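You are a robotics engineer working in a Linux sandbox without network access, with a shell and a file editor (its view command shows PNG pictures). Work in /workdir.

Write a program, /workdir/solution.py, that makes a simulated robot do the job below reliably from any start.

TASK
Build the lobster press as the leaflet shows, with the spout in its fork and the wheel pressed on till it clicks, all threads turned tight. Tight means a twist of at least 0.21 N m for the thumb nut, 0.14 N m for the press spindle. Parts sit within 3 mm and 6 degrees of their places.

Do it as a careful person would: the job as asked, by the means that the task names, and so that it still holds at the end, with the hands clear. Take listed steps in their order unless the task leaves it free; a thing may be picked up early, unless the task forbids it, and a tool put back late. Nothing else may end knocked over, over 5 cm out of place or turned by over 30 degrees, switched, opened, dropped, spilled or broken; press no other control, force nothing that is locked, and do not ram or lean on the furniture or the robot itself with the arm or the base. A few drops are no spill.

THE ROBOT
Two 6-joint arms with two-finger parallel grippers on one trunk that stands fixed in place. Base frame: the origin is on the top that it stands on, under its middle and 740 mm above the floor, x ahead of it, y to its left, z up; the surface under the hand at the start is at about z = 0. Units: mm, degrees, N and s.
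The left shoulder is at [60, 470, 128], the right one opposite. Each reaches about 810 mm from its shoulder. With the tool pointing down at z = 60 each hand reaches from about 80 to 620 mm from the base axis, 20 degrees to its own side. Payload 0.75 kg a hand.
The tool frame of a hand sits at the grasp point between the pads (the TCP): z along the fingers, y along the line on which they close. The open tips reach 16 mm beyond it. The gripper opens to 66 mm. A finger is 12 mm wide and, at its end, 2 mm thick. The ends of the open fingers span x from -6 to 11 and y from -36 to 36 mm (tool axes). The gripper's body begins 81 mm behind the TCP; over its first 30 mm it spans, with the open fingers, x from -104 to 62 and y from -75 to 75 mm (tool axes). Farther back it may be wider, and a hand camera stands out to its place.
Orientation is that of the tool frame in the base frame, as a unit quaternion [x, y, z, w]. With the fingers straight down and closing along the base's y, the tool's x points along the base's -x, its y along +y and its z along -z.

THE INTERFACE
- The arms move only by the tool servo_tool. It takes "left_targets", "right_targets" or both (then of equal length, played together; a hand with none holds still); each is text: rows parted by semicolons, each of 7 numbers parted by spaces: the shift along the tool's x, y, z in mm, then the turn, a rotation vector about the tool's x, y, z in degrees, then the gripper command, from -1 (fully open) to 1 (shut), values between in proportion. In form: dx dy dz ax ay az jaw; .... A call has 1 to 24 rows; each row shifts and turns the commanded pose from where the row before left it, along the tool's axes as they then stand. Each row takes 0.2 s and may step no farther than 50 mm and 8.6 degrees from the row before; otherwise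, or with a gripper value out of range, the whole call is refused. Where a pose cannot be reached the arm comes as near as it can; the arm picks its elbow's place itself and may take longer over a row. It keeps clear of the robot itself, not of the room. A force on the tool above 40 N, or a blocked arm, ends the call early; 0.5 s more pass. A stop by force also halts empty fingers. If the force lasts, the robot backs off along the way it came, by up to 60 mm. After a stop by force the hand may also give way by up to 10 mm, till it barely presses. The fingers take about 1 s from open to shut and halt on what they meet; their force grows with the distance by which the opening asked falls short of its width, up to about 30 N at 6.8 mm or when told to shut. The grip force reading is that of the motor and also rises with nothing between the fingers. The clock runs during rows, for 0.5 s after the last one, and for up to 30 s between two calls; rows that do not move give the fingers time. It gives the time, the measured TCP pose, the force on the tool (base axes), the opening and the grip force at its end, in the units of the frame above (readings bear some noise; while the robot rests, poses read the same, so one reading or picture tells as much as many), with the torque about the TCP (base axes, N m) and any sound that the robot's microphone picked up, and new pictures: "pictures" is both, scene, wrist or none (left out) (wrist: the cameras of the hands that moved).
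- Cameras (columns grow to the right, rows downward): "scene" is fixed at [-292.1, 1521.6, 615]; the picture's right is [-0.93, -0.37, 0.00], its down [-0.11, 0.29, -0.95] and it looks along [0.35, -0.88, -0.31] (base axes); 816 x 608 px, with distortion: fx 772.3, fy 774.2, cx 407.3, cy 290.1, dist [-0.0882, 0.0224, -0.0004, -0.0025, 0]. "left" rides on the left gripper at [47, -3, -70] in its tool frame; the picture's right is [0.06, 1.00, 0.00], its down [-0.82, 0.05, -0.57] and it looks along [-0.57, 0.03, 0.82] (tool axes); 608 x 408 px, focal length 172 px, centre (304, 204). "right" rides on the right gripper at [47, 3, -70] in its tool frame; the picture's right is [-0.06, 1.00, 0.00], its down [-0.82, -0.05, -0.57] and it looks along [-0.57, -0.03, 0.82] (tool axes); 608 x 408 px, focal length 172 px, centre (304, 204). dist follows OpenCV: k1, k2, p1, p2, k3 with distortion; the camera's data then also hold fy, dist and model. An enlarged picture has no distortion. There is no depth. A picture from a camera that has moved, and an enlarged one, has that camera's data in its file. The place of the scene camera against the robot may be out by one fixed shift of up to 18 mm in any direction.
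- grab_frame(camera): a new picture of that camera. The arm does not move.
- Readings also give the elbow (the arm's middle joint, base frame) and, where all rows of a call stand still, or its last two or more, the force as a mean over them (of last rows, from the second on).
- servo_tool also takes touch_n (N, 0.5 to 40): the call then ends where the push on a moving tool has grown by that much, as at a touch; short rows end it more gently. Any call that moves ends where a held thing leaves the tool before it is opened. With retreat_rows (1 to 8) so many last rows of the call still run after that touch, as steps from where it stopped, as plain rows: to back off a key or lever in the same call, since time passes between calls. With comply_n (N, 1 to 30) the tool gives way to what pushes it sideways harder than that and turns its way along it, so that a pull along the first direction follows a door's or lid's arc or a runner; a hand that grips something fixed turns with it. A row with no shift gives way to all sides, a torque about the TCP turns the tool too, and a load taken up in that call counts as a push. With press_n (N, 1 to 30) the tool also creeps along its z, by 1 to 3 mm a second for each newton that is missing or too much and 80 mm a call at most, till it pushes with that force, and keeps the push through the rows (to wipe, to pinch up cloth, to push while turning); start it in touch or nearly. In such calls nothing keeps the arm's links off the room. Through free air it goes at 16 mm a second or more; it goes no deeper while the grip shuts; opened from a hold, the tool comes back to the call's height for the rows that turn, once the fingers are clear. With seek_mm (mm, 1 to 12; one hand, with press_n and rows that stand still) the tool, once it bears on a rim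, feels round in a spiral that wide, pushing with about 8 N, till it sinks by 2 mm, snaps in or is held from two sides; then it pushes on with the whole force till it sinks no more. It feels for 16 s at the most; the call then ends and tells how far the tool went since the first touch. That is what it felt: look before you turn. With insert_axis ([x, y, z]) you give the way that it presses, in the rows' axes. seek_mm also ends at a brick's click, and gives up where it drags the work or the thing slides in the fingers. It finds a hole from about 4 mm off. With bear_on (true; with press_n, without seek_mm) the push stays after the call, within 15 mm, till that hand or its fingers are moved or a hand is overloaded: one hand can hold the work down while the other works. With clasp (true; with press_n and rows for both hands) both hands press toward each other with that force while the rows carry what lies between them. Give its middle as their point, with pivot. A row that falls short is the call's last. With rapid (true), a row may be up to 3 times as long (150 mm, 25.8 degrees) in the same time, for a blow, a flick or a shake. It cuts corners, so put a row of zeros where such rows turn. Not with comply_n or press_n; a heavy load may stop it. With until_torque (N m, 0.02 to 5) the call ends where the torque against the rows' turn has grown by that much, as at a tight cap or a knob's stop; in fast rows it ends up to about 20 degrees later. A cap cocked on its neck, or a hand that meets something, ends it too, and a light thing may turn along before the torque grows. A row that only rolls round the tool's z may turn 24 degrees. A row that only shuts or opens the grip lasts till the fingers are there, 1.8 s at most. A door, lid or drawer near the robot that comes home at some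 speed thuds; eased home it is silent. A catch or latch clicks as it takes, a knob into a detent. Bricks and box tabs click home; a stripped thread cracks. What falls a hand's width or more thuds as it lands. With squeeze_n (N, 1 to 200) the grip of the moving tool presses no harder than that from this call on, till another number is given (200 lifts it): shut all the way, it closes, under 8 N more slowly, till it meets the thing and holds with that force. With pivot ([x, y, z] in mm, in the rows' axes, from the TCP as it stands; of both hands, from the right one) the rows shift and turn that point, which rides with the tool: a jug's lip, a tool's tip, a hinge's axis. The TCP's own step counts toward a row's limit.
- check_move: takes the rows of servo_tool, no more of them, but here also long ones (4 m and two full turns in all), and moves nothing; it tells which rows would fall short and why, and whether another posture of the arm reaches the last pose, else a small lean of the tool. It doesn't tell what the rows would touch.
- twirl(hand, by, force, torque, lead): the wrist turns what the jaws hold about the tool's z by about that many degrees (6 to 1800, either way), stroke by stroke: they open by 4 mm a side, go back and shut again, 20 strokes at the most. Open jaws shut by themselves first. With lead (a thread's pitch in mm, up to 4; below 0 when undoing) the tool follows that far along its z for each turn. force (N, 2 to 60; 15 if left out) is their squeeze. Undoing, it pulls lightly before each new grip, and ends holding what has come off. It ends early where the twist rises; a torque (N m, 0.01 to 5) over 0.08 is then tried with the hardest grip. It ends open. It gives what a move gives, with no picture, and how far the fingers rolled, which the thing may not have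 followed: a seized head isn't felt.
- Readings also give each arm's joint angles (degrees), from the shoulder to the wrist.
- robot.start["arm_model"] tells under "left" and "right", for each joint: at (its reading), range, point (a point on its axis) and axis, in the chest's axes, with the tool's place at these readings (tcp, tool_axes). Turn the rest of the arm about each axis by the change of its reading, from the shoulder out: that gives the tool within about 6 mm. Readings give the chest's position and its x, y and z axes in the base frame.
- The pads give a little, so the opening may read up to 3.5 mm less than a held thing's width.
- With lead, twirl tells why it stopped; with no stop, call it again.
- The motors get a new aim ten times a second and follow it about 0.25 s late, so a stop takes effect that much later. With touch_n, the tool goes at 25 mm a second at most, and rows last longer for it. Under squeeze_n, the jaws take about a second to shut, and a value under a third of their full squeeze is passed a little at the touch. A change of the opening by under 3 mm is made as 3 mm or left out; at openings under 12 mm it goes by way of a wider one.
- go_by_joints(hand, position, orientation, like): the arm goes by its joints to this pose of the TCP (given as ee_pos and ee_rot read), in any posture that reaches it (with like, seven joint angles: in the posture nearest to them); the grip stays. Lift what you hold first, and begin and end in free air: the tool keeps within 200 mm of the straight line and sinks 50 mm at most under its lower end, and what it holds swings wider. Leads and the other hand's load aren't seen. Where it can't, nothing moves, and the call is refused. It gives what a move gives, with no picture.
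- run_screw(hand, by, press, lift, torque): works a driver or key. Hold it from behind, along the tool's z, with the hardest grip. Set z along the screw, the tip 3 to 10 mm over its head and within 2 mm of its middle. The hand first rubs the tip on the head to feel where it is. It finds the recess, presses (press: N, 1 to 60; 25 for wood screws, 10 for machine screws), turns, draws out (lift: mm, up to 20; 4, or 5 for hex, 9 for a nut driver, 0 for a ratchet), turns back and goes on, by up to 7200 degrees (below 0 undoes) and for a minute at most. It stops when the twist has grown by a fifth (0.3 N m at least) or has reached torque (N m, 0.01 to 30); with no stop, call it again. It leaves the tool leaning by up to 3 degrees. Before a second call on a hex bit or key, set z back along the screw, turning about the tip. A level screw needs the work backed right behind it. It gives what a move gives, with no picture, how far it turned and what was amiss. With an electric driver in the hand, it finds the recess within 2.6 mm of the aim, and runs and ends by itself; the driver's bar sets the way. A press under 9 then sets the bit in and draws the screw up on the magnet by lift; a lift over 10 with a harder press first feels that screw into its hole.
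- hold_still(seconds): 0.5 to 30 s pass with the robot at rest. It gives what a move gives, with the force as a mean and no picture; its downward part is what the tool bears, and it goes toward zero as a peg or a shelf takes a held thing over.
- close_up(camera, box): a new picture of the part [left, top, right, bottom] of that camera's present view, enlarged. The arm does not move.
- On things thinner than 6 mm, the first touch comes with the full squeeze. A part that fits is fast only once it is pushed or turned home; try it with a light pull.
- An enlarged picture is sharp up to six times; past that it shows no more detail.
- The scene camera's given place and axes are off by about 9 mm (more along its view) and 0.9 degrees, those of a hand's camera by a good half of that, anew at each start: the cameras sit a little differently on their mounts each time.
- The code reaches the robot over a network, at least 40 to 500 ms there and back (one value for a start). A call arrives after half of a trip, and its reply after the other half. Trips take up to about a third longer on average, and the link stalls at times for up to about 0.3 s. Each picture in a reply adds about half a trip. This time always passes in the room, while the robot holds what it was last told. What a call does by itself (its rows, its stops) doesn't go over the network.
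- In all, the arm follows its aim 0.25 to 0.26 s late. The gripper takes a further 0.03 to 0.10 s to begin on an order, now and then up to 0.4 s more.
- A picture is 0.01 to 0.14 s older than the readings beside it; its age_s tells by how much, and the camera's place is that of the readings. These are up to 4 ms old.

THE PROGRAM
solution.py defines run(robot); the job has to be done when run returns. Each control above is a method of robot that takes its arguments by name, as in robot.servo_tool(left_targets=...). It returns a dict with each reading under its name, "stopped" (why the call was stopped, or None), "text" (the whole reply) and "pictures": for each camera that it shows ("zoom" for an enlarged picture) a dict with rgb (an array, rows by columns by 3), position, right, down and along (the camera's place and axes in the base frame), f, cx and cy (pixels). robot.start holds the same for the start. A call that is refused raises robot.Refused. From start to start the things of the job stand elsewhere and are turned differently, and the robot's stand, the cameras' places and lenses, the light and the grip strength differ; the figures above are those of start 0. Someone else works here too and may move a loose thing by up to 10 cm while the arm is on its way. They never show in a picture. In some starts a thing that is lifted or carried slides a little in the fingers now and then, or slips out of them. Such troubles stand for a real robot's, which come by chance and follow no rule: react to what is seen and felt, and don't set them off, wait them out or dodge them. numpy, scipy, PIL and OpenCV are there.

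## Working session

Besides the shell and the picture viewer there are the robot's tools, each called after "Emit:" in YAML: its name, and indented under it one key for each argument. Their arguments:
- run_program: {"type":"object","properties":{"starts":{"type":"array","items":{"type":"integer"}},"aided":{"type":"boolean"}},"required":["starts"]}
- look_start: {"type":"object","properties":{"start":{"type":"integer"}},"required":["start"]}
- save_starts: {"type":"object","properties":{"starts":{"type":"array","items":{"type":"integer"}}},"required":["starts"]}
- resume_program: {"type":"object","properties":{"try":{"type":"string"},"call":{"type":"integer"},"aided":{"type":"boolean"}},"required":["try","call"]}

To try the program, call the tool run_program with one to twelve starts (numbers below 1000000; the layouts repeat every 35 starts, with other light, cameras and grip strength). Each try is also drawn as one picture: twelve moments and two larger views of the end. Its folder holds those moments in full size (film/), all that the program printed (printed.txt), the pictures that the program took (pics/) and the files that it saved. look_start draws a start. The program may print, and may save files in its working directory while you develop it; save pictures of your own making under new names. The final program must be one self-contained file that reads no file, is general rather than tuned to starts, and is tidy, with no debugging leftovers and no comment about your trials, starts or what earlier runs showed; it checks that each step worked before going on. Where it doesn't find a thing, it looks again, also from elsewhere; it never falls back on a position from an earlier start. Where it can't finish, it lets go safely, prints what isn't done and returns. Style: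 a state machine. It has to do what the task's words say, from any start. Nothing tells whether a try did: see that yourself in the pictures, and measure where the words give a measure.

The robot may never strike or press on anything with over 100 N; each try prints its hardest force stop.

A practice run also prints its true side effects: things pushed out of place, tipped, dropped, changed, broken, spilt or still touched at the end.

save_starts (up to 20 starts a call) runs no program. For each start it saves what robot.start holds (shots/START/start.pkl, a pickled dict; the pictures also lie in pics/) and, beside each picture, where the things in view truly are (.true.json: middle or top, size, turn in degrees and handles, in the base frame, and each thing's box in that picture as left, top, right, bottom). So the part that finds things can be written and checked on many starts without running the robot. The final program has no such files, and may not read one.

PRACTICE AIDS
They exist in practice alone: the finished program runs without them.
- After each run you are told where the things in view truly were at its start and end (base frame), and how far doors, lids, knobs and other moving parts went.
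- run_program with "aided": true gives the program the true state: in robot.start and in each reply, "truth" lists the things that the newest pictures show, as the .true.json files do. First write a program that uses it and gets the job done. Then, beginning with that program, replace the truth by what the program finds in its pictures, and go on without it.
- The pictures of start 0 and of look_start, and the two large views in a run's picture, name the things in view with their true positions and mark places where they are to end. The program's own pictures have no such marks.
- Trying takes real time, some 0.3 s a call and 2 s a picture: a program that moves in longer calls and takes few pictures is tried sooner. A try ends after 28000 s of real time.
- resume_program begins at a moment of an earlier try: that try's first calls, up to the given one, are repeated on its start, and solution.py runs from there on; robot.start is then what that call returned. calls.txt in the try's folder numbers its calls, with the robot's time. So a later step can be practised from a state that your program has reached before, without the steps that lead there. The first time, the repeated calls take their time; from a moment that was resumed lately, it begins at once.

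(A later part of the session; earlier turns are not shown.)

```bash
cd /workdir; cat dev/j_screw.py dev/h_grip.py
```

```text
from i_work import *


# ------------------------------------------------------------------ threads

class Thread:
    """A screwed part's pitch, travel and height of grip (mm); the twist that will do and that aimed at (N m)."""

    def __init__(self, pitch, travel, grip, enough, twist):
        self.pitch, self.travel, self.grip, self.enough, self.twist = pitch, travel, grip, enough, twist


THREADS = {NUT: Thread(1.5, 9.0, 13.0, 0.27, 0.33), SPINDLE: Thread(4.0, 12.0, 60.0, 0.2, 0.25)}
NOTCH = 4
ROUND = np.array([upright((0, 0, 0), -a) for a in range(0, 720, NOTCH)])


class Screwing:
    """A screwed part on its way down its thread, and the strokes of a hand that turns it clockwise.

    A hand's place is given by its grip (its pose in the part's frame) and a heading round the part's axis.
    """

    def __init__(self, room, thing):
        self.room, self.thing, self.thread, self.turned = room, thing, THREADS[thing.kind], 0.0
        self.arm, self.grip, self.axis, self.at, self.bearing = None, None, None, 0.0, False

    def left(self, further=0.0):
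        """How far the part has yet to sink, now or after a further turn."""
        return max(self.thread.travel - self.thread.pitch * (self.turned + further) / 360, 0.0)

    def pose(self, heading, further=0.0):
        return lifted(self.axis, self.left(further) - self.thread.travel) @ upright((0, 0, 0), -heading) @ self.grip

    @property
    def twist(self):
        along = self.arm.tool[:3, 2]
        return float(self.arm.torque @ along / along[2])

    def arcs(self, arm, grip):
        """For each heading of a grip, how far the hand can turn clockwise from there."""
        poses = self.axis @ ROUND @ grip
        joints = arm.linkage.solve(np.array([poses, lifted(poses, -self.thread.travel)]))
        able = arm.linkage.strain(joints).max(0) + arm.linkage.burden(joints[0], 0) < 0.5
        skip = (self.thing, *self.room.arms)
        able &= self.room.clearance(arm, joints[0], GRIPS[self.thing.kind].opening, skip) > 0.5
        able = able[1:] & able[:-1] & (np.abs(np.diff(joints[0], axis=0)).max(1) < 0.35)
        spans = np.zeros(len(ROUND))
        for k in np.flatnonzero(able)[::-1]:
            spans[k] = spans[k + 1] + NOTCH
        return spans

    def longest_strokes(self):
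        """The arm, grip, and first and last heading of the strokes that are longest for the least lean."""
        options = [(np.inf, None)]
        for arm in self.room.arms:
            for lean in (0, -8, 8, -15, 15, -22, 22, -28, 28):
                grip = pinching(self.thread.grip * UP, facing(0, lean)) @ pose((2.5, 0, 0))
                spans = self.arcs(arm, grip)
                first, span = NOTCH * spans.argmax(), spans.max()
                if span > 30:
                    entry = backed(self.axis @ upright((0, 0, 0), -first - span / 2) @ grip, 45)
                    cost = 200 / span + abs(lean) / 15 + arm.linkage.strain(arm.linkage.solve(entry))
                    options.append((cost, (arm, grip, first, first + span)))
        strokes = min(options, key=lambda option: option[0])[1]
        if strokes is None:
            raise Trouble(f"neither hand can turn the {self.thing.kind.name}")
        return strokes

    def swing(self, to, **options):
        """Moves the hand round the axis to a heading, with the part if it is shut; tells whether it was stopped."""
        shut = self.arm.jaw == 1
        headings = np.linspace(self.at, to, int(abs(to - self.at) / 3) + 2)[1:]
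        poses = np.array([self.pose(a, shut * (a - self.at)) for a in headings])
        stopped = self.arm.follow(self.arm.linkage.solve(poses), free=not shut, **options)
        if stopped:
            to = headings[np.argmin([apart(T, self.arm.tool)[1] for T in poses])]
        self.turned, self.at = self.turned + shut * (to - self.at), to
        if shut:
            self.centre()
        return stopped

    def stroke(self, to):
        """Turns the part, bearing on it till the thread has caught; tells whether it resists."""
        self.bearing = self.turned < 200
        stopped = self.swing(to, until_torque=0.13, **({"press_n": 3} if self.bearing else {}))
        return stopped or (self.twist > 0.12 and not self.bearing)

    def open(self):
        """Opens the fingers. A hand that has borne on the part sinks then, and is brought up again."""
        self.arm.grip(GRIPS[self.thing.kind].opening)
        if self.bearing:
            self.arm.settle(lifted(self.pose(self.at), 4), 1.5, PINCH, 3)
        self.bearing = False

    def centre(self):
        """Shut fingers hold the axis midway between them."""
        tool = self.arm.tool
        across = tool[:3, 1] * [1, 1, 0]
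        self.axis = shifted(self.axis, across * (across @ (tool[:3, 3] - self.pose(self.at)[:3, 3])))

    def start(self, arm, seat):
        """Turns the part onto its thread with the hand that has brought it, if that can roll, and lets go."""
        self.arm, self.axis = arm, upright((*(arm.tool @ arm.load.T)[:2, 3], seat[2, 3]))
        self.grip, self.at, span = inverse(self.axis) @ arm.tool, 0.0, 0.0
        if angle(arm.tool[:3, 2], -UP) < 30:
            span = self.arcs(arm, self.grip)[0]
        if span > 8:
            self.stroke(span)
        arm.let_go()
        self.open()
        self.withdraw(0.0)

    def withdraw(self, heading):
        if abs(heading - self.at) > 1:
            self.swing(heading, until_torque=0.2)
        self.arm.go(backed(self.arm.tool, 45), 20)
        self.arm.grip(66)

    def regrip(self, heading):
        grips, name = GRIPS[self.thing.kind], self.thing.kind.name
        if self.arm.jaw == 1:
            self.open()
        if self.swing(heading, until_torque=0.2):
            raise Trouble(f"the open fingers met something beside the {name}")
        for _ in range(2):
            self.arm.settle(self.pose(heading), 1.0, PINCH, 3)
            self.arm.grip(0)
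            if grips.fits(self.arm.width):
                return self.centre()
            self.arm.grip(grips.opening)
        raise Trouble(f"the fingers missed the {name}")

    def nip(self, last):
        """Turns on in small steps while the part resists; gives the greatest twist."""
        peak = 0.0
        for step in range(22):
            if peak > self.thread.twist or self.at > last - 3 or (step > 9 and peak < 0.12):
                break
            self.swing(self.at + 3)
            peak = max(peak, self.twist)
        return peak

    def tighten(self, seat):
        """Turns the part from its seat on the thread till it resists with enough twist in two grips running."""
        self.axis = seat
        self.arm, self.grip, first, last = self.longest_strokes()
        self.at = (first + last) / 2
        self.room.use(self.arm)
        self.room.travel(self.arm, backed(self.pose(self.at), 45))
        self.arm.grip(GRIPS[self.thing.kind].opening)
        self.arm.settle(backed(self.pose(self.at), 45), 1.5)
        if self.arm.feel(self.pose(self.at), 10, free=True) and apart(self.arm.tool, self.pose(self.at))[0] > 4:
            raise Trouble(f"the fingers met something on their way to the {self.thing.kind.name}")
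        snug, firm, limit = self.left() < 0.5, 0, self.turned + 360 * (self.left() / self.thread.pitch + 3)
        while firm < 2:
            if self.turned > limit:
                raise Trouble(f"the {self.thing.kind.name} does not come tight")
            self.regrip(first)
            if snug or self.stroke(last):
                if self.bearing:
                    self.regrip(self.at)
                peak = self.nip(last)
                snug, firm = peak > 0.12 or self.at > last - 3, (firm + 1) * (peak > self.thread.enough)
        self.open()
        self.withdraw((first + last) / 2)
from g_find import *


# ------------------------------------------------------------------ choosing grips

PINCH = np.array([3.0, 0.0, 10.0])
BACK_OFF = 70.0


def headroom(kind):
    """How high over its place a thing is brought; the heavy yoke leaves the arm little reach to spare."""
    return 16.0 if kind is YOKE else 40.0


def pinching(point, R):
    """The tool's pose with these axes that pinches at a point."""
    return pose(point - R @ PINCH, R)


class Grips:
    """Ways to hold a kind of thing across one width: tool poses in its frame, and how little each is liked."""

    def __init__(self, options, width, opening, turns):
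        self.poses, self.costs = (np.array(column) for column in zip(*options))
        self.width, self.opening = width, opening
        self.turns = np.array([upright((0, 0, 0), yaw) for yaw in turns])

    def fits(self, width):
        """Tells whether fingers that are shut to this width have the thing, and nothing else, between them."""
        return max(self.width - 4.2, 0.8) < width < self.width + 1.2

    def cramped(self):
        """The same grips for a tight place: with the fingers less open, and also less deep."""
        options = [(backed(T, back), cost + 2.5 + back / 2) for T, cost in zip(self.poses, self.costs)
                   for back in (0, 2.5)]
        return Grips(options, self.width, self.width + 8, [heading(T[:3, 0]) for T in self.turns])


def rim_grips(radius, height, leans, places, turns):
    options = [(pinching(radius * level(a) + height * UP, facing(a + side, lean)), (lean / 25) ** 2)
               for a in places for side in (-90, 90) for lean in leans]
    return Grips(options, 3.6, 24.0, turns)


def pot_grips(height, leans):
    return rim_grips(44.5, height, leans, [a for a in range(0, 360, 15) if abs(a - 90) > 25], (0,))


def basket_grips(height, leans):
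    return rim_grips(40, height, leans, (0,), range(0, 360, 15))


def round_grips(width, height, leans, turns=range(0, 360, 15), yaws=(0,), gape=17):
    """Grips across a round body; the leans map to their costs."""
    options = [(pinching(height * UP, facing(yaw, lean)), leans[lean] + (wrap(2 * yaw) / 120) ** 2)
               for lean in leans for yaw in yaws]
    return Grips(options, width, width + gape, turns)


def column_grips():
    """Grips from which the camera sees the column's foot are liked best."""
    seeing = [(85, 35), (85, 45), (70, 40), (70, 50), (70, 58), (55, 65)]
    blind = [(100, lean) for lean in (55, 70, -55, -70)]
    options = [(pinching(h * UP, facing(0, lean)), 3.0 * ((h, lean) in blind)) for h, lean in seeing + blind]
    return Grips(options, 20.0, 37.0, range(0, 360, 15))


def nut_grips():
    """From above, higher up beside a tray's wall, or from the side for a nut that has fallen over."""
    costs = {(9, 0): 0, (9, 10): 2, (9, 20): 5, (11, 30): 9, (11, 42): 11, (12, 0): 1, (12, 10): 3, (17, 0): 6,
             (9, 60): 8, (9, 75): 7, (9, 90): 7}
    options = [(pinching(height * UP, facing(0, side * lean)) @ pose((2.5, 0, 0)), cost)
               for (height, lean), cost in costs.items() for side in {1, -1 if lean else 1}]
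    return Grips(options, 27.2, 40.0, range(0, 360, 15))


def leaning(most, step, scale):
    return {lean: (lean / scale) ** 2 for lean in range(-most, most + 1, step)}


GRIPS = {
    POT: pot_grips(42, range(-24, 25, 12)),
    BASKET: basket_grips(75, range(-24, 25, 12)),
    PLUNGER: round_grips(22, 26, leaning(30, 10, 25)),
    COLUMN: column_grips(),
    YOKE: round_grips(39.6, 11, {**leaning(40, 10, 35), 30: 1.7, 40: 2.5}, (0, 180), range(-36, 37, 12)),
    NUT: nut_grips(),
    SPINDLE: round_grips(29.5, 55.5, leaning(110, 10, 90)),
    WHEEL: round_grips(23.6, 25, leaning(20, 10, 15), range(0, 360, 30)),
}
SPARE_GRIPS = {kind: [grips.cramped()] for kind, grips in GRIPS.items()}
SPARE_GRIPS[POT].append(pot_grips(50, (-52, -40, 40, 52)))
SPARE_GRIPS[BASKET].append(basket_grips(74, (-52, -40, 40, 52)))
SPARE_GRIPS[PLUNGER].append(round_grips(22, 33, dict.fromkeys((-75, -60, -45, 45, 60, 75), 4.0)))
SPARE_GRIPS[YOKE].append(round_grips(39.6, 14, dict.fromkeys(range(-35, 36, 5), 2.0), (0, 180), (-43, 43)))
SPARE_GRIPS[SPINDLE] += [round_grips(width, height, dict.fromkeys((-100, -90, 90, 100), cost), gape=12)
                         for width, height, cost in ((10.5, 28, 3.0), (8, 75, 4.0), (10.5, 12, 5.0))]


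class Plan:
    """Which arm takes a thing by which grip (the tool's pose in its frame), and at which pose it is to end."""

    def __init__(self, cost, arm, grips, grip, end):
        self.cost, self.arm, self.grips, self.grip, self.end, self.direct = cost, arm, grips, grip, end, True


def effort(room, arm, grips, poses, thing, rise):
    """The cost of coming to these tool poses along the fingers, gripping, and going so far up with the thing."""
    flat = poses.reshape(-1, 4, 4)
    joints = arm.linkage.solve(np.array([flat, backed(flat, BACK_OFF / 2), backed(flat, BACK_OFF), lifted(flat, rise)]))
    cost = arm.linkage.strain(joints).max(0) + arm.linkage.burden(joints[[0, 3]], thing.kind.weight).max(0)
    cost[np.abs(joints - joints[0]).max((0, 2)) > 1.3] = np.inf
    for T in room.mishaps:
        cost += 2.0 * (((flat[:, :3, :3] * T[:3, :3]).sum((1, 2)) > 2.85) & (np.abs(flat - T)[:, :2, 3].max(1) < 40))
    for stage, width, margin, weight in ((0, grips.opening, 0, 0.17), (0, grips.width, 0, 0.08),
                                         (1, grips.opening, 3, 0.25), (2, grips.opening, 6, 0.25)):
        able = np.flatnonzero(np.isfinite(cost))
        if len(able):
            gaps = room.gaps(arm, joints[stage, able], width, (thing, *room.arms)) - margin
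            crowding = weight * (np.maximum(1 - gaps / 10, 0) ** 2).sum(1) + 4 * np.maximum(1 - gaps.min(1), 0)
            cost[able] += np.where(gaps.min(1) > -1.3, crowding, np.inf)
    return cost.reshape(poses.shape[:-2])


def best_plan(room, thing, start, lift, ends, drop):
    """The best way to carry a thing from a pose to one of several others; its cost is infinite if there is none."""
    best = Plan(np.inf, None, None, None, None)
    for grips in (GRIPS[thing.kind], *SPARE_GRIPS[thing.kind]):
        held = grips.turns[None] @ grips.poses[:, None]
        goals = (np.array(ends)[:, None] @ grips.turns).reshape(-1, 4, 4)
        for arm in room.arms if best.cost > grips.costs.min() + 2 else ():
            taking = effort(room, arm, grips, start @ held, thing, lift)
            able = np.flatnonzero(grips.costs + taking.min(1) < best.cost)
            if len(able):
                leaving = effort(room, arm, grips, goals @ grips.poses[able, None], thing, drop + headroom(thing.kind))
                costs = grips.costs[able] + taking[able].min(1) + leaving.min(1)
                k = costs.argmin()
                turn_in = taking[able[k]].argmin()
                end = goals[leaving[k].argmin()] @ inverse(grips.turns[turn_in])
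                best = min(best, Plan(costs[k], arm, grips, held[able[k], turn_in], end), key=lambda plan: plan.cost)
    return best


def best_end(room, arm, ends, drop):
    """Of these poses for the thing in a hand, the one that is easiest to reach as it is held, if there is any."""
    hold = arm.load
    goals = (np.array(ends)[:, None] @ hold.grips.turns).reshape(-1, 4, 4)
    costs = effort(room, arm, hold.grips, goals @ inverse(hold.T), hold.thing, drop + headroom(hold.thing.kind))
    return goals[costs.argmin()] if np.isfinite(costs.min()) else None


def resting_places(room, thing):
    """Poses on the bare counter between the arms in which the thing may be put down: one list for each place."""
    rests = thing.kind.rests([90 if thing.kind is SPINDLE else 0])
    if thing.kind is POT:
        rests = [upright((0, 0, 0), yaw) @ rests[0] for yaw in range(0, 360, 45)]
    rests, places = rests[::max(len(rests) // 8, 1)], []
    for spot in box(range(150, 460, 20), range(-60, 160, 20), (0,)):
        poses = np.array([shifted(T, spot) for T in rests])
        skins = thing.kind.skin @ np.swapaxes(poses[:, :3, :3], 1, 2) + poses[:, None, :3, 3]
        free = np.min([other.distance(skins).min(1) for other in room.but(thing)], axis=0)
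        if free.max() > 18:
            reach = max(np.linalg.norm(spot - arm.linkage.shoulder * [1, 1, 0]) for arm in room.arms)
            places.append((reach - 2.5 * min(free.max(), 60) - 1.5 * min(spot[0], 230), spot, poses[free > 18]))
    chosen = []
    for _, spot, poses in sorted(places, key=lambda place: place[0]):
        if all(np.linalg.norm(np.subtract(spot, other)) > 35 for other, _ in chosen):
            chosen.append((spot, poses))
    return [poses for _, poses in chosen[:18]]


def route(room, thing, lift, seats, drop, detour):
    """The plan of a thing's next leg: to a seat, or to the counter if that saves more than `detour`."""
    best = best_plan(room, thing, thing.T, lift, seats, drop)
    for tried, poses in enumerate(resting_places(room, thing) if best.cost > detour + 1.5 else ()):
        if tried > 5 and best.cost < detour + 7:
            break
        first = best_plan(room, thing, thing.T, lift, poses, 0)
        if first.cost + detour < best.cost:
            first.cost = max(first.cost, best_plan(room, thing, first.end, 25, seats, drop).cost) + detour
            first.direct = False
            best = min(best, first, key=lambda plan: plan.cost)
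    return best
```

```bash
cd /workdir; cat dev/c_arm.py; cat dev/sub.py dev/lg.sh dev/t_pin.py dev/state.py
```

```text
from b_kin import *


# ------------------------------------------------------------------ the hands

class Trouble(Exception):
    """A step cannot go on as planned."""


def finger_edges(width):
    """The edges of the fingers that the hand's camera sees sharply, in tool axes."""
    lines = []
    for side in (-1, 1):
        ends = [((8.8, -0.07, 16), (-0.75, -0.07, 16), (0, 0, 1), 8),
                ((-0.75, -0.07, 16), (-22.7, 6.06, -43.8), (-1, 0, 0), 30),
                ((8.8, 2, 16), (16, 16.9, -18.8), (1, 0, 0), 20)]
        lines += [(*(np.add([a, b], (0, width / 2, 0)) * (1, side, 1)), out, count) for a, b, out, count in ends]
    return Model(Wire(lines))


def finger_screen(width):
    """What the fingers and their rail hide from the hand's camera, in tool axes."""
    tip = box((-1.4, 9.4), (-0.6, 2.5), (16.6,)) + box((-27,), (6.2, 26), (-54,)) + box((18.5,), (4.5, 22), (-30,))
    root = box((18,), (4.5, 22), (-30,)) + box((31.5,), (6, 27.5), (-48, -60)) + box((-26, 22), (7, 29), (-55, -80))
    blocks = [np.add(corners, (0, width / 2, 0)) * (1, side, 1)
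              for side in (-1, 1) for corners in (tip + box((18,), (7, 26), (-60,)), root)]
    return Model(*(Block(b, step=99) for b in blocks + [box((-30, 30), (-76, 76), (-110, -79))]))


def camera_of(picture):
    axes = np.column_stack([picture["right"], picture["down"], picture["along"]])
    return pose(picture["position"], Rotation.from_matrix(axes).as_matrix())


def between(A, B, step=8.0, degrees=3.0):
    """Poses on the straight way from A to B, without A."""
    d = gap(A, B)
    count = int(max(np.linalg.norm(d[:3]) / step, np.degrees(np.linalg.norm(d[3:])) / degrees)) + 1
    return np.array([nudged(A, d * (k + 1) / count) for k in range(count)])


class Arm:
    """One arm with its gripper and camera. Its poses are true ones: the readings plus the joints' offsets."""

    PLAY = np.radians([0.14, 0.66, 0.44, 0.18, 0.2, 0.24])

    def __init__(self, robot, name):
        self.robot, self.name = robot, name
        self.linkage = Linkage(robot.start["arm_model"][name], np.array(robot.start["chest position"]))
        self.read = self.aim = self.linkage.first
        self.offsets, self.lag = np.zeros(6), np.zeros(6)
        self.jaw, self.load, self.clicks = -1.0, None, 0
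        self.lens = {key: robot.start["pictures"][name][key] for key in ("f", "cx", "cy")}
        self.told_mount = inverse(self.linkage.forward(self.read)) @ camera_of(robot.start["pictures"][name])
        self.mount = self.told_mount
        self.note(robot.start)

    @property
    def joints(self):
        return self.read + self.offsets

    @property
    def tool(self):
        return self.linkage.forward(self.joints)

    @property
    def holding(self):
        return self.load is not None and self.width > 0.8

    def note(self, reply):
        name = self.name
        tool = pose(reply[name + "_ee_pos"], Rotation.from_quat(reply[name + "_ee_rot"]).as_matrix())
        q = self.linkage.angles(reply[name + "_joint angles"])
        J = self.linkage.jacobian(q) * np.array([1, 1, 1, 700, 700, 700])[:, None]
        miss = gap(self.linkage.forward(q), tool) * [1, 1, 1, 700, 700, 700]
        self.read = q + np.linalg.solve(J.T @ J + 200.0 ** 2 * np.eye(6), J.T @ miss)
        self.width = reply[name + "_gripper_width"]
        self.force, self.torque = np.array(reply[name + "_contact_force"]), np.array(reply[name + "_wrist_torque"])
        sounds = " ".join(line for line in reply["text"].split("\n") if line.startswith("heard"))
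        self.clicks += "snap" in sounds or "click" in sounds

    def paced(self, path, speed):
        """Picks joint angles for rows of about `speed` mm, with gentle ends, from a closely spaced path."""
        path = np.vstack([self.joints, path])
        poses = self.linkage.forward(path)
        steps = np.array([gap(a, b) for a, b in zip(poses, poses[1:])])
        cost = np.maximum(np.linalg.norm(steps[:, :3], axis=1) / speed,
                          np.degrees(np.linalg.norm(steps[:, 3:], axis=1)) / 8.0)
        rows = np.r_[0, np.cumsum(cost + 1e-6)]
        ease = [0.5] if rows[-1] > 1.5 else []
        lengths = np.r_[ease, np.ones(int(np.ceil(rows[-1] - 2 * sum(ease)))), ease]
        at = np.cumsum(lengths) / lengths.sum() * rows[-1]
        return np.column_stack([np.interp(at, rows, joint) for joint in path.T])

    def aims(self, path):
        """Commands that take the joints along the path: each leads its joint by the play that friction leaves."""
        path, lead, aims = path - self.offsets, np.zeros(6), []
        for q, step in zip(path, np.diff(path, axis=0, prepend=[self.read])):
            rate = np.clip(step * len(path) / np.radians(0.1), -1, 1)
            lead = rate + 0.6 * lead * (1 - np.abs(rate))
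            aims.append(q + self.PLAY * lead)
        return np.clip(aims, *(self.linkage.limits + (0.01, -0.01)).T)

    def play(self, aims, jaws=None, **options):
        """Sends rows through these commanded joint angles; tells whether they were stopped, as options allow."""
        targets = zip(self.linkage.forward(aims), [self.jaw] * len(aims) if jaws is None else jaws)
        poses, jaws = [self.linkage.forward(self.aim)], []
        for T, jaw in targets:
            way = between(poses[-1], T, 49.5, 8.5)
            poses, jaws = poses + list(way), jaws + [jaw] * len(way)
        for first in range(0, len(jaws), 24):
            rows = []
            for a, b, jaw in zip(poses[first:], poses[first + 1:first + 25], jaws[first:]):
                step = inverse(a) @ b
                rows.append(" ".join(f"{v:.4f}" for v in (*step[:3, 3], *np.degrees(turn_of(step[:3, :3])), jaw)))
            reply = self.robot.servo_tool(**{self.name + "_targets": ";".join(rows)}, **options)
            self.note(reply)
            self.jaw, self.aim = jaws[first + len(rows) - 1], self.linkage.solve(poses[first + len(rows)])
            stop = reply["stopped"] or next((s for s in reply["text"].split("\n") if "out of reach" in s), None)
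            if stop:
                self.aim = self.aim_after_stop(poses[first:first + 25], stop)
                if "left the tool" in stop:
                    self.let_go()
                    raise Trouble(f"a part slipped out of the {self.name} hand")
                shift, degrees = apart(self.linkage.forward(self.read), poses[-1])
                if not options and (reply["stopped"] or shift > 14 or degrees > 6):
                    raise Trouble(f"the {self.name} arm did not get through: {stop}")
                return True
        if "press_n" in options:
            self.aim = self.linkage.solve(backed(self.linkage.forward(self.read), -3))
        return False

    def let_go(self):
        """Notes that the load has left the hand here."""
        if self.load:
            self.load.thing.T = self.tool @ self.load.T
        self.load = None

    def aim_after_stop(self, poses, reason):
        if "on the row's line" not in reason:
            return self.read
        way = np.vstack([between(a, b, 0.3) for a, b in zip(poses, poses[1:])])
        miss = np.linalg.norm(way[:, :3, 3] - self.linkage.forward(self.read)[:3, 3], axis=1)
        return self.linkage.solve(way[miss.argmin()])

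    def follow(self, path, speed=46.0, free=True, **options):
        """Moves along closely spaced joint angles. In free air, what is left over tells where the command lies."""
        aims, expected = self.aims(self.paced(path, speed)), self.read
        for aim in aims:
            expected = np.clip(expected, aim - self.PLAY, aim + self.PLAY)
        stop = self.play(aims, **options)
        far = np.abs(path[-1] - path[0]).max() > 0.1
        self.lag = (0.8 if far else 0.55) * np.clip(self.read - expected, -0.02, 0.02) * (not stop)
        self.aim = self.aim + free * self.lag
        return stop

    def go(self, T, speed=30.0, **options):
        """Moves straight to a pose."""
        return self.follow(self.linkage.solve(between(self.tool, T)), speed, **options)

    def feel(self, T, touch, free=False, most=np.inf):
        """Moves slowly toward a pose, on past the joints' friction and lag, but no further once it pushes with `most`;
        tells whether something is in the way."""
        way, lead, stalls = unit(gap(self.tool, T)[:3]), 0.0, 0
        for _ in range(14):
            before, aim = self.tool, shifted(T, lead * way)
            stopped = self.go(aim, 15, free=False, touch_n=touch * (1 + 0.3 * stalls))
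            miss, moved = gap(self.tool, T)[:3], gap(before, self.tool)[:3] @ way
            short = miss @ way
            if -self.force @ way > most or (stopped and np.linalg.norm(miss - short * way) > 8):
                break
            if short < 2:
                self.aim = self.aim + (self.lag if free else self.linkage.solve(T) - self.linkage.solve(aim))
                return False
            stalls = stalls + 1 if moved < 0.9 else 0
            if stalls > 1:
                break
            lead += 0 if stopped else min(short, 5)
        if not stopped:
            self.play([self.read])
        return True

    def settle(self, T, within=0.7, point=(0, 0, 0), tries=4):
        """Corrects the pose till this point of the tool lies within so many mm of its place, sideways above all."""
        for _ in range(tries):
            miss = apply(T, point) - apply(self.tool, point)
            if np.linalg.norm(miss * [1, 1, 0.4]) < within and np.linalg.norm(gap(self.tool, T)[3:]) < 0.012:
                return
            self.go(T)

    def grip(self, width):
        """Opens or shuts the fingers to a width while the arm stands still."""
        self.play([self.aim], [1 - width / 33.0])

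    def press(self, force, rows, **options):
        """Bears on what the hand touches for so many still rows."""
        self.play([self.aim] * rows, press_n=force, **options)

    def sees(self, T, point):
        """Tells whether the camera has this point well within its picture when the tool is at a pose."""
        c = apply(inverse(T @ self.mount), point)
        return bool((self.lens["f"] * np.abs(c[:2]) < 0.95 * c[2] * np.array([self.lens["cx"], self.lens["cy"]])).all())

    def window(self, points, margin=6.0):
        """The part of the camera's picture that holds these points, in the picture's own proportions."""
        c = apply(inverse(self.tool @ self.mount), points)
        half = np.array([self.lens["cx"], self.lens["cy"]])
        pixels = np.clip(half + self.lens["f"] * c[:, :2] / np.maximum(c[:, 2:], 5), 0, 2 * half)
        low, high = pixels.min(0) - margin, pixels.max(0) + margin
        size = half * np.clip(((high - low) / (2 * half)).max(), 0.2, 1)
        middle = np.clip((low + high) / 2, size, 2 * half - size)
        return [int(round(v)) for v in (*(middle - size), *(middle + size))]

    def look(self, points=None):
        """A new picture from the hand's camera, whole or enlarged on these points."""
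        if points is None:
            return self.view(self.robot.grab_frame(camera=self.name)["pictures"][self.name])
        return self.view(self.robot.close_up(camera=self.name, box=self.window(points))["pictures"]["zoom"])

    def view(self, picture):
        read = self.linkage.solve(camera_of(picture) @ inverse(self.told_mount))
        view = View(picture, None)
        view.arm, view.read, view.fingers = self, read, finger_screen(self.width)
        return self.place(view)

    def place(self, view):
        """Sets where the view's camera and fingers were, by what is now known of the arm."""
        view.tool = self.linkage.forward(view.read + self.offsets)
        view.camera, view.screens = view.tool @ self.mount, [(view.fingers, view.tool)]
        return view
def sub(f,a,b,n=1):
    f='/workdir/dev/'+f.replace('.py','')+'.py'; t=open(f).read(); assert a in t,(f,a); open(f,'w').write(t.replace(a,b,n))
#!/bin/bash
# lg.sh RUN from to : dev.txt between call numbers
awk -v a=$2 -v b=$3 '{ if (match($0,/# ?[0-9]+/)) { s=substr($0,RSTART+1,RLENGTH-1); n=s+0 } if (n>=a && n<=b) print }' /workdir/runs/$1/dev.txt | grep -v "changed by as much" | sed 's/  */ /g; s/ cpu [0-9]*//; s/TRUE-est/T/' | cut -c1-${4:-150}
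"""dataset of pinpoint view pairs with truth -> /tmp/pin.pkl ; evaluates Lookout.hunt_near variants"""
import sys,re,time; sys.path.insert(0,'/workdir/dev')
from state import *
def cases(nums,name):
    for run in sum((runs(n) for n in nums),[]):
        txt=open(f'/workdir/runs/{run}/dev.txt').read(); H=sorted({int(n) for n in re.findall(rf'#(\d+) hunt {name}',txt)})
        if not H or max(H)<75: continue
        log=readlog(run); P={p['call']:p for p in pics(log,'find')}; ST=sorted(float(x.split('_')[-1][:-4]) for x in glob.glob(f'/workdir/runs/{run}/state_*.pkl')); cnt=0
        for n in H:
            prev=[m for m in P if m<n]
            if n not in P or not prev or max(prev) in H or n-max(prev)>4 or cnt>3: continue
            t0=max(l[2].get('time',0) for l in log[:n]); j=load_state(run,max(t for t in ST if t<=t0+0.6)); kind=j.steps[0].kind
            V=[{a.name:a for a in j.room.arms}[P[m]['cam']].view(P[m]) for m in (max(prev),n)]
            C=[t for t in log[n][2].get('truth',[]) if isinstance(t,dict) and NAME.get(t['name']) is kind and not any(np.linalg.norm(b.middle-t['centre'])<12 and b.kind is kind for b in j.room.things)]
            C=[t for t in C if all(np.abs(v.pixels(np.array(t['centre']))-v.centre).max()<120 for v in V)]
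            if C: cnt+=1; yield run,n,j,V,kind,C[0]
if __name__=='__main__':
    for run,n,j,V,kind,t in cases(('036','037','039','040','041','042'),sys.argv[1]):
        c=np.array(t['centre'],float); t1=time.time()
        f=j.lookout.hunt_near(V,kind,c*[1,1,0]+[0,0,c[2]],20,[max(c[2]-kind.middle[2],0)])
        ok=lambda th:min(abs(th.tilt-t['tilt']),abs(180-th.tilt-t['tilt']) if kind in(COLUMN,) else 999)<16
        g=max((m for m,th in f if ok(th)),default=0); b=max(((m,round(th.tilt)) for m,th in f if not ok(th)),default=(0,0))
        print(run[1:3]+run[9:],n,'tilt',t['tilt'],f'z {c[2]:.0f} good {g:.2f} bad {b[0]:.2f}/{b[1]} look',[round(angle(v.eye-c,UP)) for v in V],'sep',round(angle(V[0].eye-c,V[1].eye-c)),f'{time.time()-t1:.0f}s','<<<' if g<b[0]+0.1 else '')
import sys,glob,os; sys.path.insert(0,'/workdir/dev')
from util import *
from k_job import *
exec(open('/workdir/dev/truthroom.py').read())
class Rb: pass
def load_state(run,t=None):
    fs=sorted(glob.glob(f'/workdir/runs/{run}/state_*.pkl'),key=lambda f:float(f.split('_')[-1][:-4])); g=globals()
    f=fs[-1] if t is None else min(fs,key=lambda f:abs(float(f.split('_')[-1][:-4])-t))
    class U(pickle.Unpickler):
        def persistent_load(s,p): return Rb() if p=='robot' else g[p.split(':')[-1]]
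    return U(open(f,'rb')).load()
def runs(n): return sorted((os.path.basename(d) for d in glob.glob(f'/workdir/runs/{n}_start*')),key=lambda r:int(r.split('start')[1]))
if __name__=='__main__':
  for r in runs(sys.argv[1]):
    s=int(r.split('start')[1]); j=load_state(r); out=[]; worst=0
    for th in j.room.things[1:]:
        t=min((t for t in truth(s) if NAME.get(t['name']) is th.kind),key=lambda t:np.linalg.norm(th.middle-t['centre']),default=None)
        if t is None: out.append('no truth for '+th.kind.name); continue
        e=t['centre']-th.middle; y=wrap((heading(th.T[:3,0])-t['yaw'])*360/th.kind.period)*th.kind.period/360 if th.kind.period>60 else wrap(heading(th.T[:3,0])-t['yaw']) if th.kind is POT else 0
        if np.linalg.norm(e[:2])>11 or abs(e[2])>4.5 and th.kind is not LEAFLET or abs(th.tilt-t['tilt'])>4 or abs(y)>4: out.append(f"{th.kind.name} {e.round()} tilt {t['tilt']}/{th.tilt:.0f} yaw {y:.0f}")
    print(s,len(j.room.things),'MISSING '+str([t.kind.name for t in j.room.missing]) if j.room.missing else '',' | '.join(out))
```

```bash
cd /workdir; cat dev/hooks.py dev/x1.py dev/util.py | cut -c1-220; dev/lg.sh runs/042_start63 0 40 170
```

```text
def hook(robot):
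    def srch(fit,view,model,poses,shifts,step,prior,others=(),keep=3,expected=None):
        LAST['fit']=fit; name=sys._getframe(2).f_code.co_name
        if name!='add':
            overlay(view,model,fit.T,others,f'{robot.n:03d}{name[0]} {name} {fit.share:.2f}/{fit.count}')
            with open('fits.pkl','ab') as f: pickle.dump(dict(n=robot.n,name=name,T=fit.T,camera=view.camera,tool=view.tool,width=view.arm.width,kind=next((k.name for k in GRIPS if k.model is model),'group')),f)
    wrapfn('search',srch)
    wrapfn('grade',lambda g,*a:LAST.update(grade=g))
    wrapfn('hunt',lambda r,views,kind,*a:say(f'  #{robot.n} hunt',kind.name,' | '.join(f'{g:.2f} {t.middle.round()} t{t.tilt:.0f}' for g,t in r[:2]),tr(r[0][1]) if r else ''))
    def tr(th):
        c=[t for t in KNOWN.values() if NAME.get(t['name']) is th.kind]
        if not c: return ''
        t=min(c,key=lambda t:np.linalg.norm(th.middle-t['centre'])); return f"TRUE-est {(np.array(t['centre'])-th.middle).round(1)} tilt {t['tilt']}/{th.tilt:.0f}"+('' if t['n']==robot.n else ' (old)')
    fs=lambda:f"share {LAST['fit'].share:.2f}/{LAST['fit'].count}"
    F=lambda a:np.array(robot.last[a.name+'_contact_force'])
    trace(Bench,'recheck',lambda r,b,a,th:say(f'  #{robot.n} recheck',fs(),f"grade {LAST['grade']:.2f}",tr(th)))
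    f0=Bench.find_in_hand
    def fih(b,a,*x):
        old=a.load.T; r=f0(b,a,*x); h=a.load
        say(f'  #{robot.n} in hand w {a.width:.1f} share {r:.2f}/{LAST["fit"].count} moved',sixs(gap(old,h.T)),tr(h.thing)); return r
    Bench.find_in_hand=fih
    trace(Bench,'register',lambda r,b,v,p,*a:say(f'  #{robot.n} register',fs(),(apply(r,p)-p).round(1)))
    trace(Bench,'lower',lambda r,b,a,goal,*x,**k:say(f'  #{robot.n} lower left {r:.1f}',sixs(gap(goal,a.tool)),'F',F(a),'w',a.width))
    trace(Bench,'shows_seated',lambda r,b,v,th,w:say(f'  #{robot.n} seated',r,fs(),f"grade {LAST['grade']:.2f}",sixs(gap(th.T,LAST['fit'].T)),tr(th)))
    trace(Bench,'follow_press',lambda r,b,a:say(f'  #{robot.n} follow_press',fs(),tr(b.base)))
    trace(Bench,'centre',lambda r,b,a,seat:say(f'  #{robot.n} centred',(apply(a.tool,a.load.T[:3,3])-seat[:3,3]).round(1)))
    trace(Screwing,'nip',lambda r,s,last:say(f'  #{robot.n} nip {r:.2f} turned {s.turned:.0f} left {s.left():.1f}'))
    trace(Screwing,'longest_strokes',lambda r,s:say(f'  #{robot.n} strokes {r[0].name} lean {angle(r[1][:3,2],-UP):.0f} span {r[3]-r[2]} turned {s.turned:.0f}'))
    def cal(r,c):
        say(f'  #{robot.n} cal views {len(c.views)} shares {min(v.share for v in c.views):.2f} resid {max(apart(v.camera@v.base,c.base.T)[0] for v in c.views):.1f}',tr(c.base),f'yaw {heading(c.base.T[:3,0]):.1f}')
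    trace(Calibration,'polish',cal)
    def rt(r,room,th,*a):
        c,p=r.cost,r if r.arm else None; say('  route',f'{c:.1f}',*((p.arm.name,f'open {p.grips.opening}','direct' if p.direct else f'via {p.end[:2,3].round()}',f'lean {angle((th.T@p.grip)[:3,2],-UP):.0f}->{angle((p.end@
    wrapfn('route',rt)
    LAST['tr']=tr
def devrun(job,state):
    robot=job.robot; t0=time.process_time()
    while state:
        name=state.__name__; robot.tag=name
        if name in ('choose','carry','tighten','fasten','survey','recover'): job.state=name; checkpoint(robot,job,name)
        say(f'{name.upper()} {job.steps[0].kind.name if job.steps else ""} #{robot.n} t {robot.t:.0f} cpu {time.process_time()-t0:.0f}')
        if STOP(job,name): say('dev stop'); return
        try: state=state()
        except (Trouble,robot.Refused) as e:
            say(f'!! TROUBLE #{robot.n} {name}: {e}'); print(f'{name}: {e}'); state=job.after_trouble(state)
    say(f'END #{robot.n} t {robot.t:.0f} cpu {time.process_time()-t0:.0f}')
STOP=lambda job,name:False
def run(robot):
    robot=Rec(robot); hook(robot)
    try:
        job=restore(robot)
        if job: devrun(job,getattr(job,job.state))
        else: job=Job(robot); devrun(job,job.calibrate)
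    except Exception: say('!! CRASH',traceback.format_exc()); print(traceback.format_exc()[-400:])
STOP=lambda job,name:job.robot.t>3500 or job.failures>9
import json, glob, pickle, sys, os
sys.path.insert(0,'/workdir/dev')
from a_geom import *
np.set_printoptions(precision=2, suppress=True, linewidth=200)
def load(run,n,kind='*'):
    f=sorted(glob.glob(f'/workdir/runs/{run}/pics/{n:03d}_{kind}.png'))[0]; p=json.load(open(f[:-3]+'json')); p['rgb']=cv2.imread(f)[:,:,::-1]
    R=Rotation.from_matrix(np.column_stack([p['right'],p['down'],p['along']])).as_matrix()
    v=View(p,pose(p['position'],R)); v.n=n; return v
def draw(v,items,sc=1.0,img=None,col=(0,255,0),r=0.8):
    im=cv2.resize(v.rgb[:,:,::-1],None,fx=sc,fy=sc,interpolation=cv2.INTER_CUBIC).copy() if img is None else img
    for m,T in items:
        _,_,px,nr=v.outline(m,T,items)
        for p,n in zip(px,nr):
            t=np.array([-n[1],n[0]])*1.2; a=((p+.5)*sc-.5+t)*16; b=((p+.5)*sc-.5-t)*16
            cv2.line(im,tuple(int(x) for x in a),tuple(int(x) for x in b),col,1,cv2.LINE_AA,4)
    return im
def grid(ims,cols,out):
    h=max(i.shape[0] for i in ims); w=max(i.shape[1] for i in ims)
    ims=[np.pad(i,((0,h-i.shape[0]),(0,w-i.shape[1]),(0,0))) for i in ims]
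    while len(ims)%cols: ims.append(ims[0]*0)
    cv2.imwrite(out,np.vstack([np.hstack(ims[k:k+cols]) for k in range(0,len(ims),cols)]))
def label(im,t): cv2.putText(im,str(t),(3,16),0,0.55,(0,255,255),2); return im
def truth(start): return json.load(open(f'/workdir/shots/{start%35}/pics/000_scene.true.json'))['things']
from c_arm import *
CAM=pickle.load(open('/workdir/dev/cam.pkl','rb'))
def mount(v,h,w=66.):
    keep=v.camera; v.camera=CAM[h]; m=finger_edges(w); g=np.arange(-18,18.1,2.); sh=np.array([(a,b,c) for a in g for b in g for c in g])
    T=pose(sh[sweep(v,m,np.eye(4),sh,2).argmax()])
    f=refine([v],m,T,belief(6,.5),expected=np.eye(4)); v.camera=keep
    return inverse(f.T)@CAM[h],f
def runviews(run):
    """hand views with nominal camera, tool reading, true mount"""
    log=pickle.load(open(f'/workdir/runs/{run}/log.pkl','rb')); M={h:mount(load(run,0,h),h)[0] for h in CAM}
    files=[os.path.basename(f) for f in sorted(glob.glob(f'/workdir/runs/{run}/pics/*.png'))]; files=[f for f in files if not f.startswith('000')]
    out=[]; last=log[0][2]; i=0
    for n,k,r in log[1:]:
        if 'left_ee_pos' in r: last=r
        if r['pictures']:
            f=files[i]; i+=1; h=k.get('camera')
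            if h in CAM:
                v=load(run,int(f[:3])); v.h=h; v.tag=r['tag']; v.r=last; v.w=last[h+'_gripper_width']
                v.tool=pose(last[h+'_ee_pos'],v.camera[:3,:3]@CAM[h][:3,:3].T); v.mount=M[h]; v.camera=v.tool@M[h]; v.screens=[(finger_screen(v.w),v.tool)]; out.append(v)
    return out
def locate(v,m,T,reach=40,prior=None,others=()):
    x,y=v.camera[:3,0],v.camera[:3,1]
    best=None
    for yaw in (-4,0,4):
        T1=nudged(T,np.r_[0,0,0,0,0,np.radians(yaw)]); sh=lattice(reach,3,x,y); s=sweep(v,m,T1,sh,3,others)
        if best is None or s.max()>best[0]: best=s.max(),nudged(T1,np.r_[sh[s.argmax()],0,0,0])
    return refine([v],m,best[1],belief(15,4) if prior is None else prior,others,spreads=(10,7,5,3,2,1.5,1.2))
def readlog(run):
    out=[]
    with open(glob.glob(f'/workdir/runs/{run}*/log.pkl')[0] if not os.path.exists(f'/workdir/runs/{run}/log.pkl') else f'/workdir/runs/{run}/log.pkl','rb') as f:
        while True:
            try: out.append(pickle.load(f))
            except EOFError: return out
def pics(log,tag=None):
    out=[]
    for i,(n,k,r) in enumerate(log):
        for c,p in r['pictures'].items():
            if tag is None or r['tag']==tag:
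                p=dict(p); p['rgb']=cv2.imdecode(np.frombuffer(p['rgb'],np.uint8),1); p['call']=i; p['cam']=k.get('camera',c); p['tag']=r['tag']; out.append(p)
    return out
def survey_views(run,tags=('survey','side','leaflet')):
    log=readlog(run); start=dict(log[0][2]); cal=pickle.load(open(f'/workdir/runs/{run}/cal.pkl','rb'))
    class Rb: pass
    rb=Rb(); rb.start=start; arms={n:Arm(rb,n) for n in ('left','right')}
    for n,a in arms.items(): a.offsets,a.mount=cal[n]
    out=[]
    for p in pics(log):
        if p['tag'] in tags and p['cam'] in arms:
            v=arms[p['cam']].view(p); v.tag=p['tag']; v.call=p['call']; out.append(v)
    return out,cal['base'],arms
def ortho(v,T,z,xr,yr,s=2):
    X,Y=np.meshgrid(np.arange(*xr,1/s),np.arange(yr[1],yr[0],-1/s)); P=apply(T,np.stack([X,Y,0*X+z],-1))
    im=v.sample(v.rgb[:,:,::-1].copy(),v.pixels(P)); im[~v.inside(v.pixels(P))]=0
    for x in range(-1000,1000,50):
        cv2.line(im,(int((x-xr[0])*s),0),(int((x-xr[0])*s),8),(0,0,255)); cv2.line(im,(0,int((yr[1]-x)*s)),(8,int((yr[1]-x)*s)),(0,0,255))
    return im
def tpose(t):
    return upright((*t['centre'][:2],0),t['yaw'])awk: fatal: cannot open file `/workdir/runs/runs/042_start63/dev.txt' for reading: No such file or directory
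```

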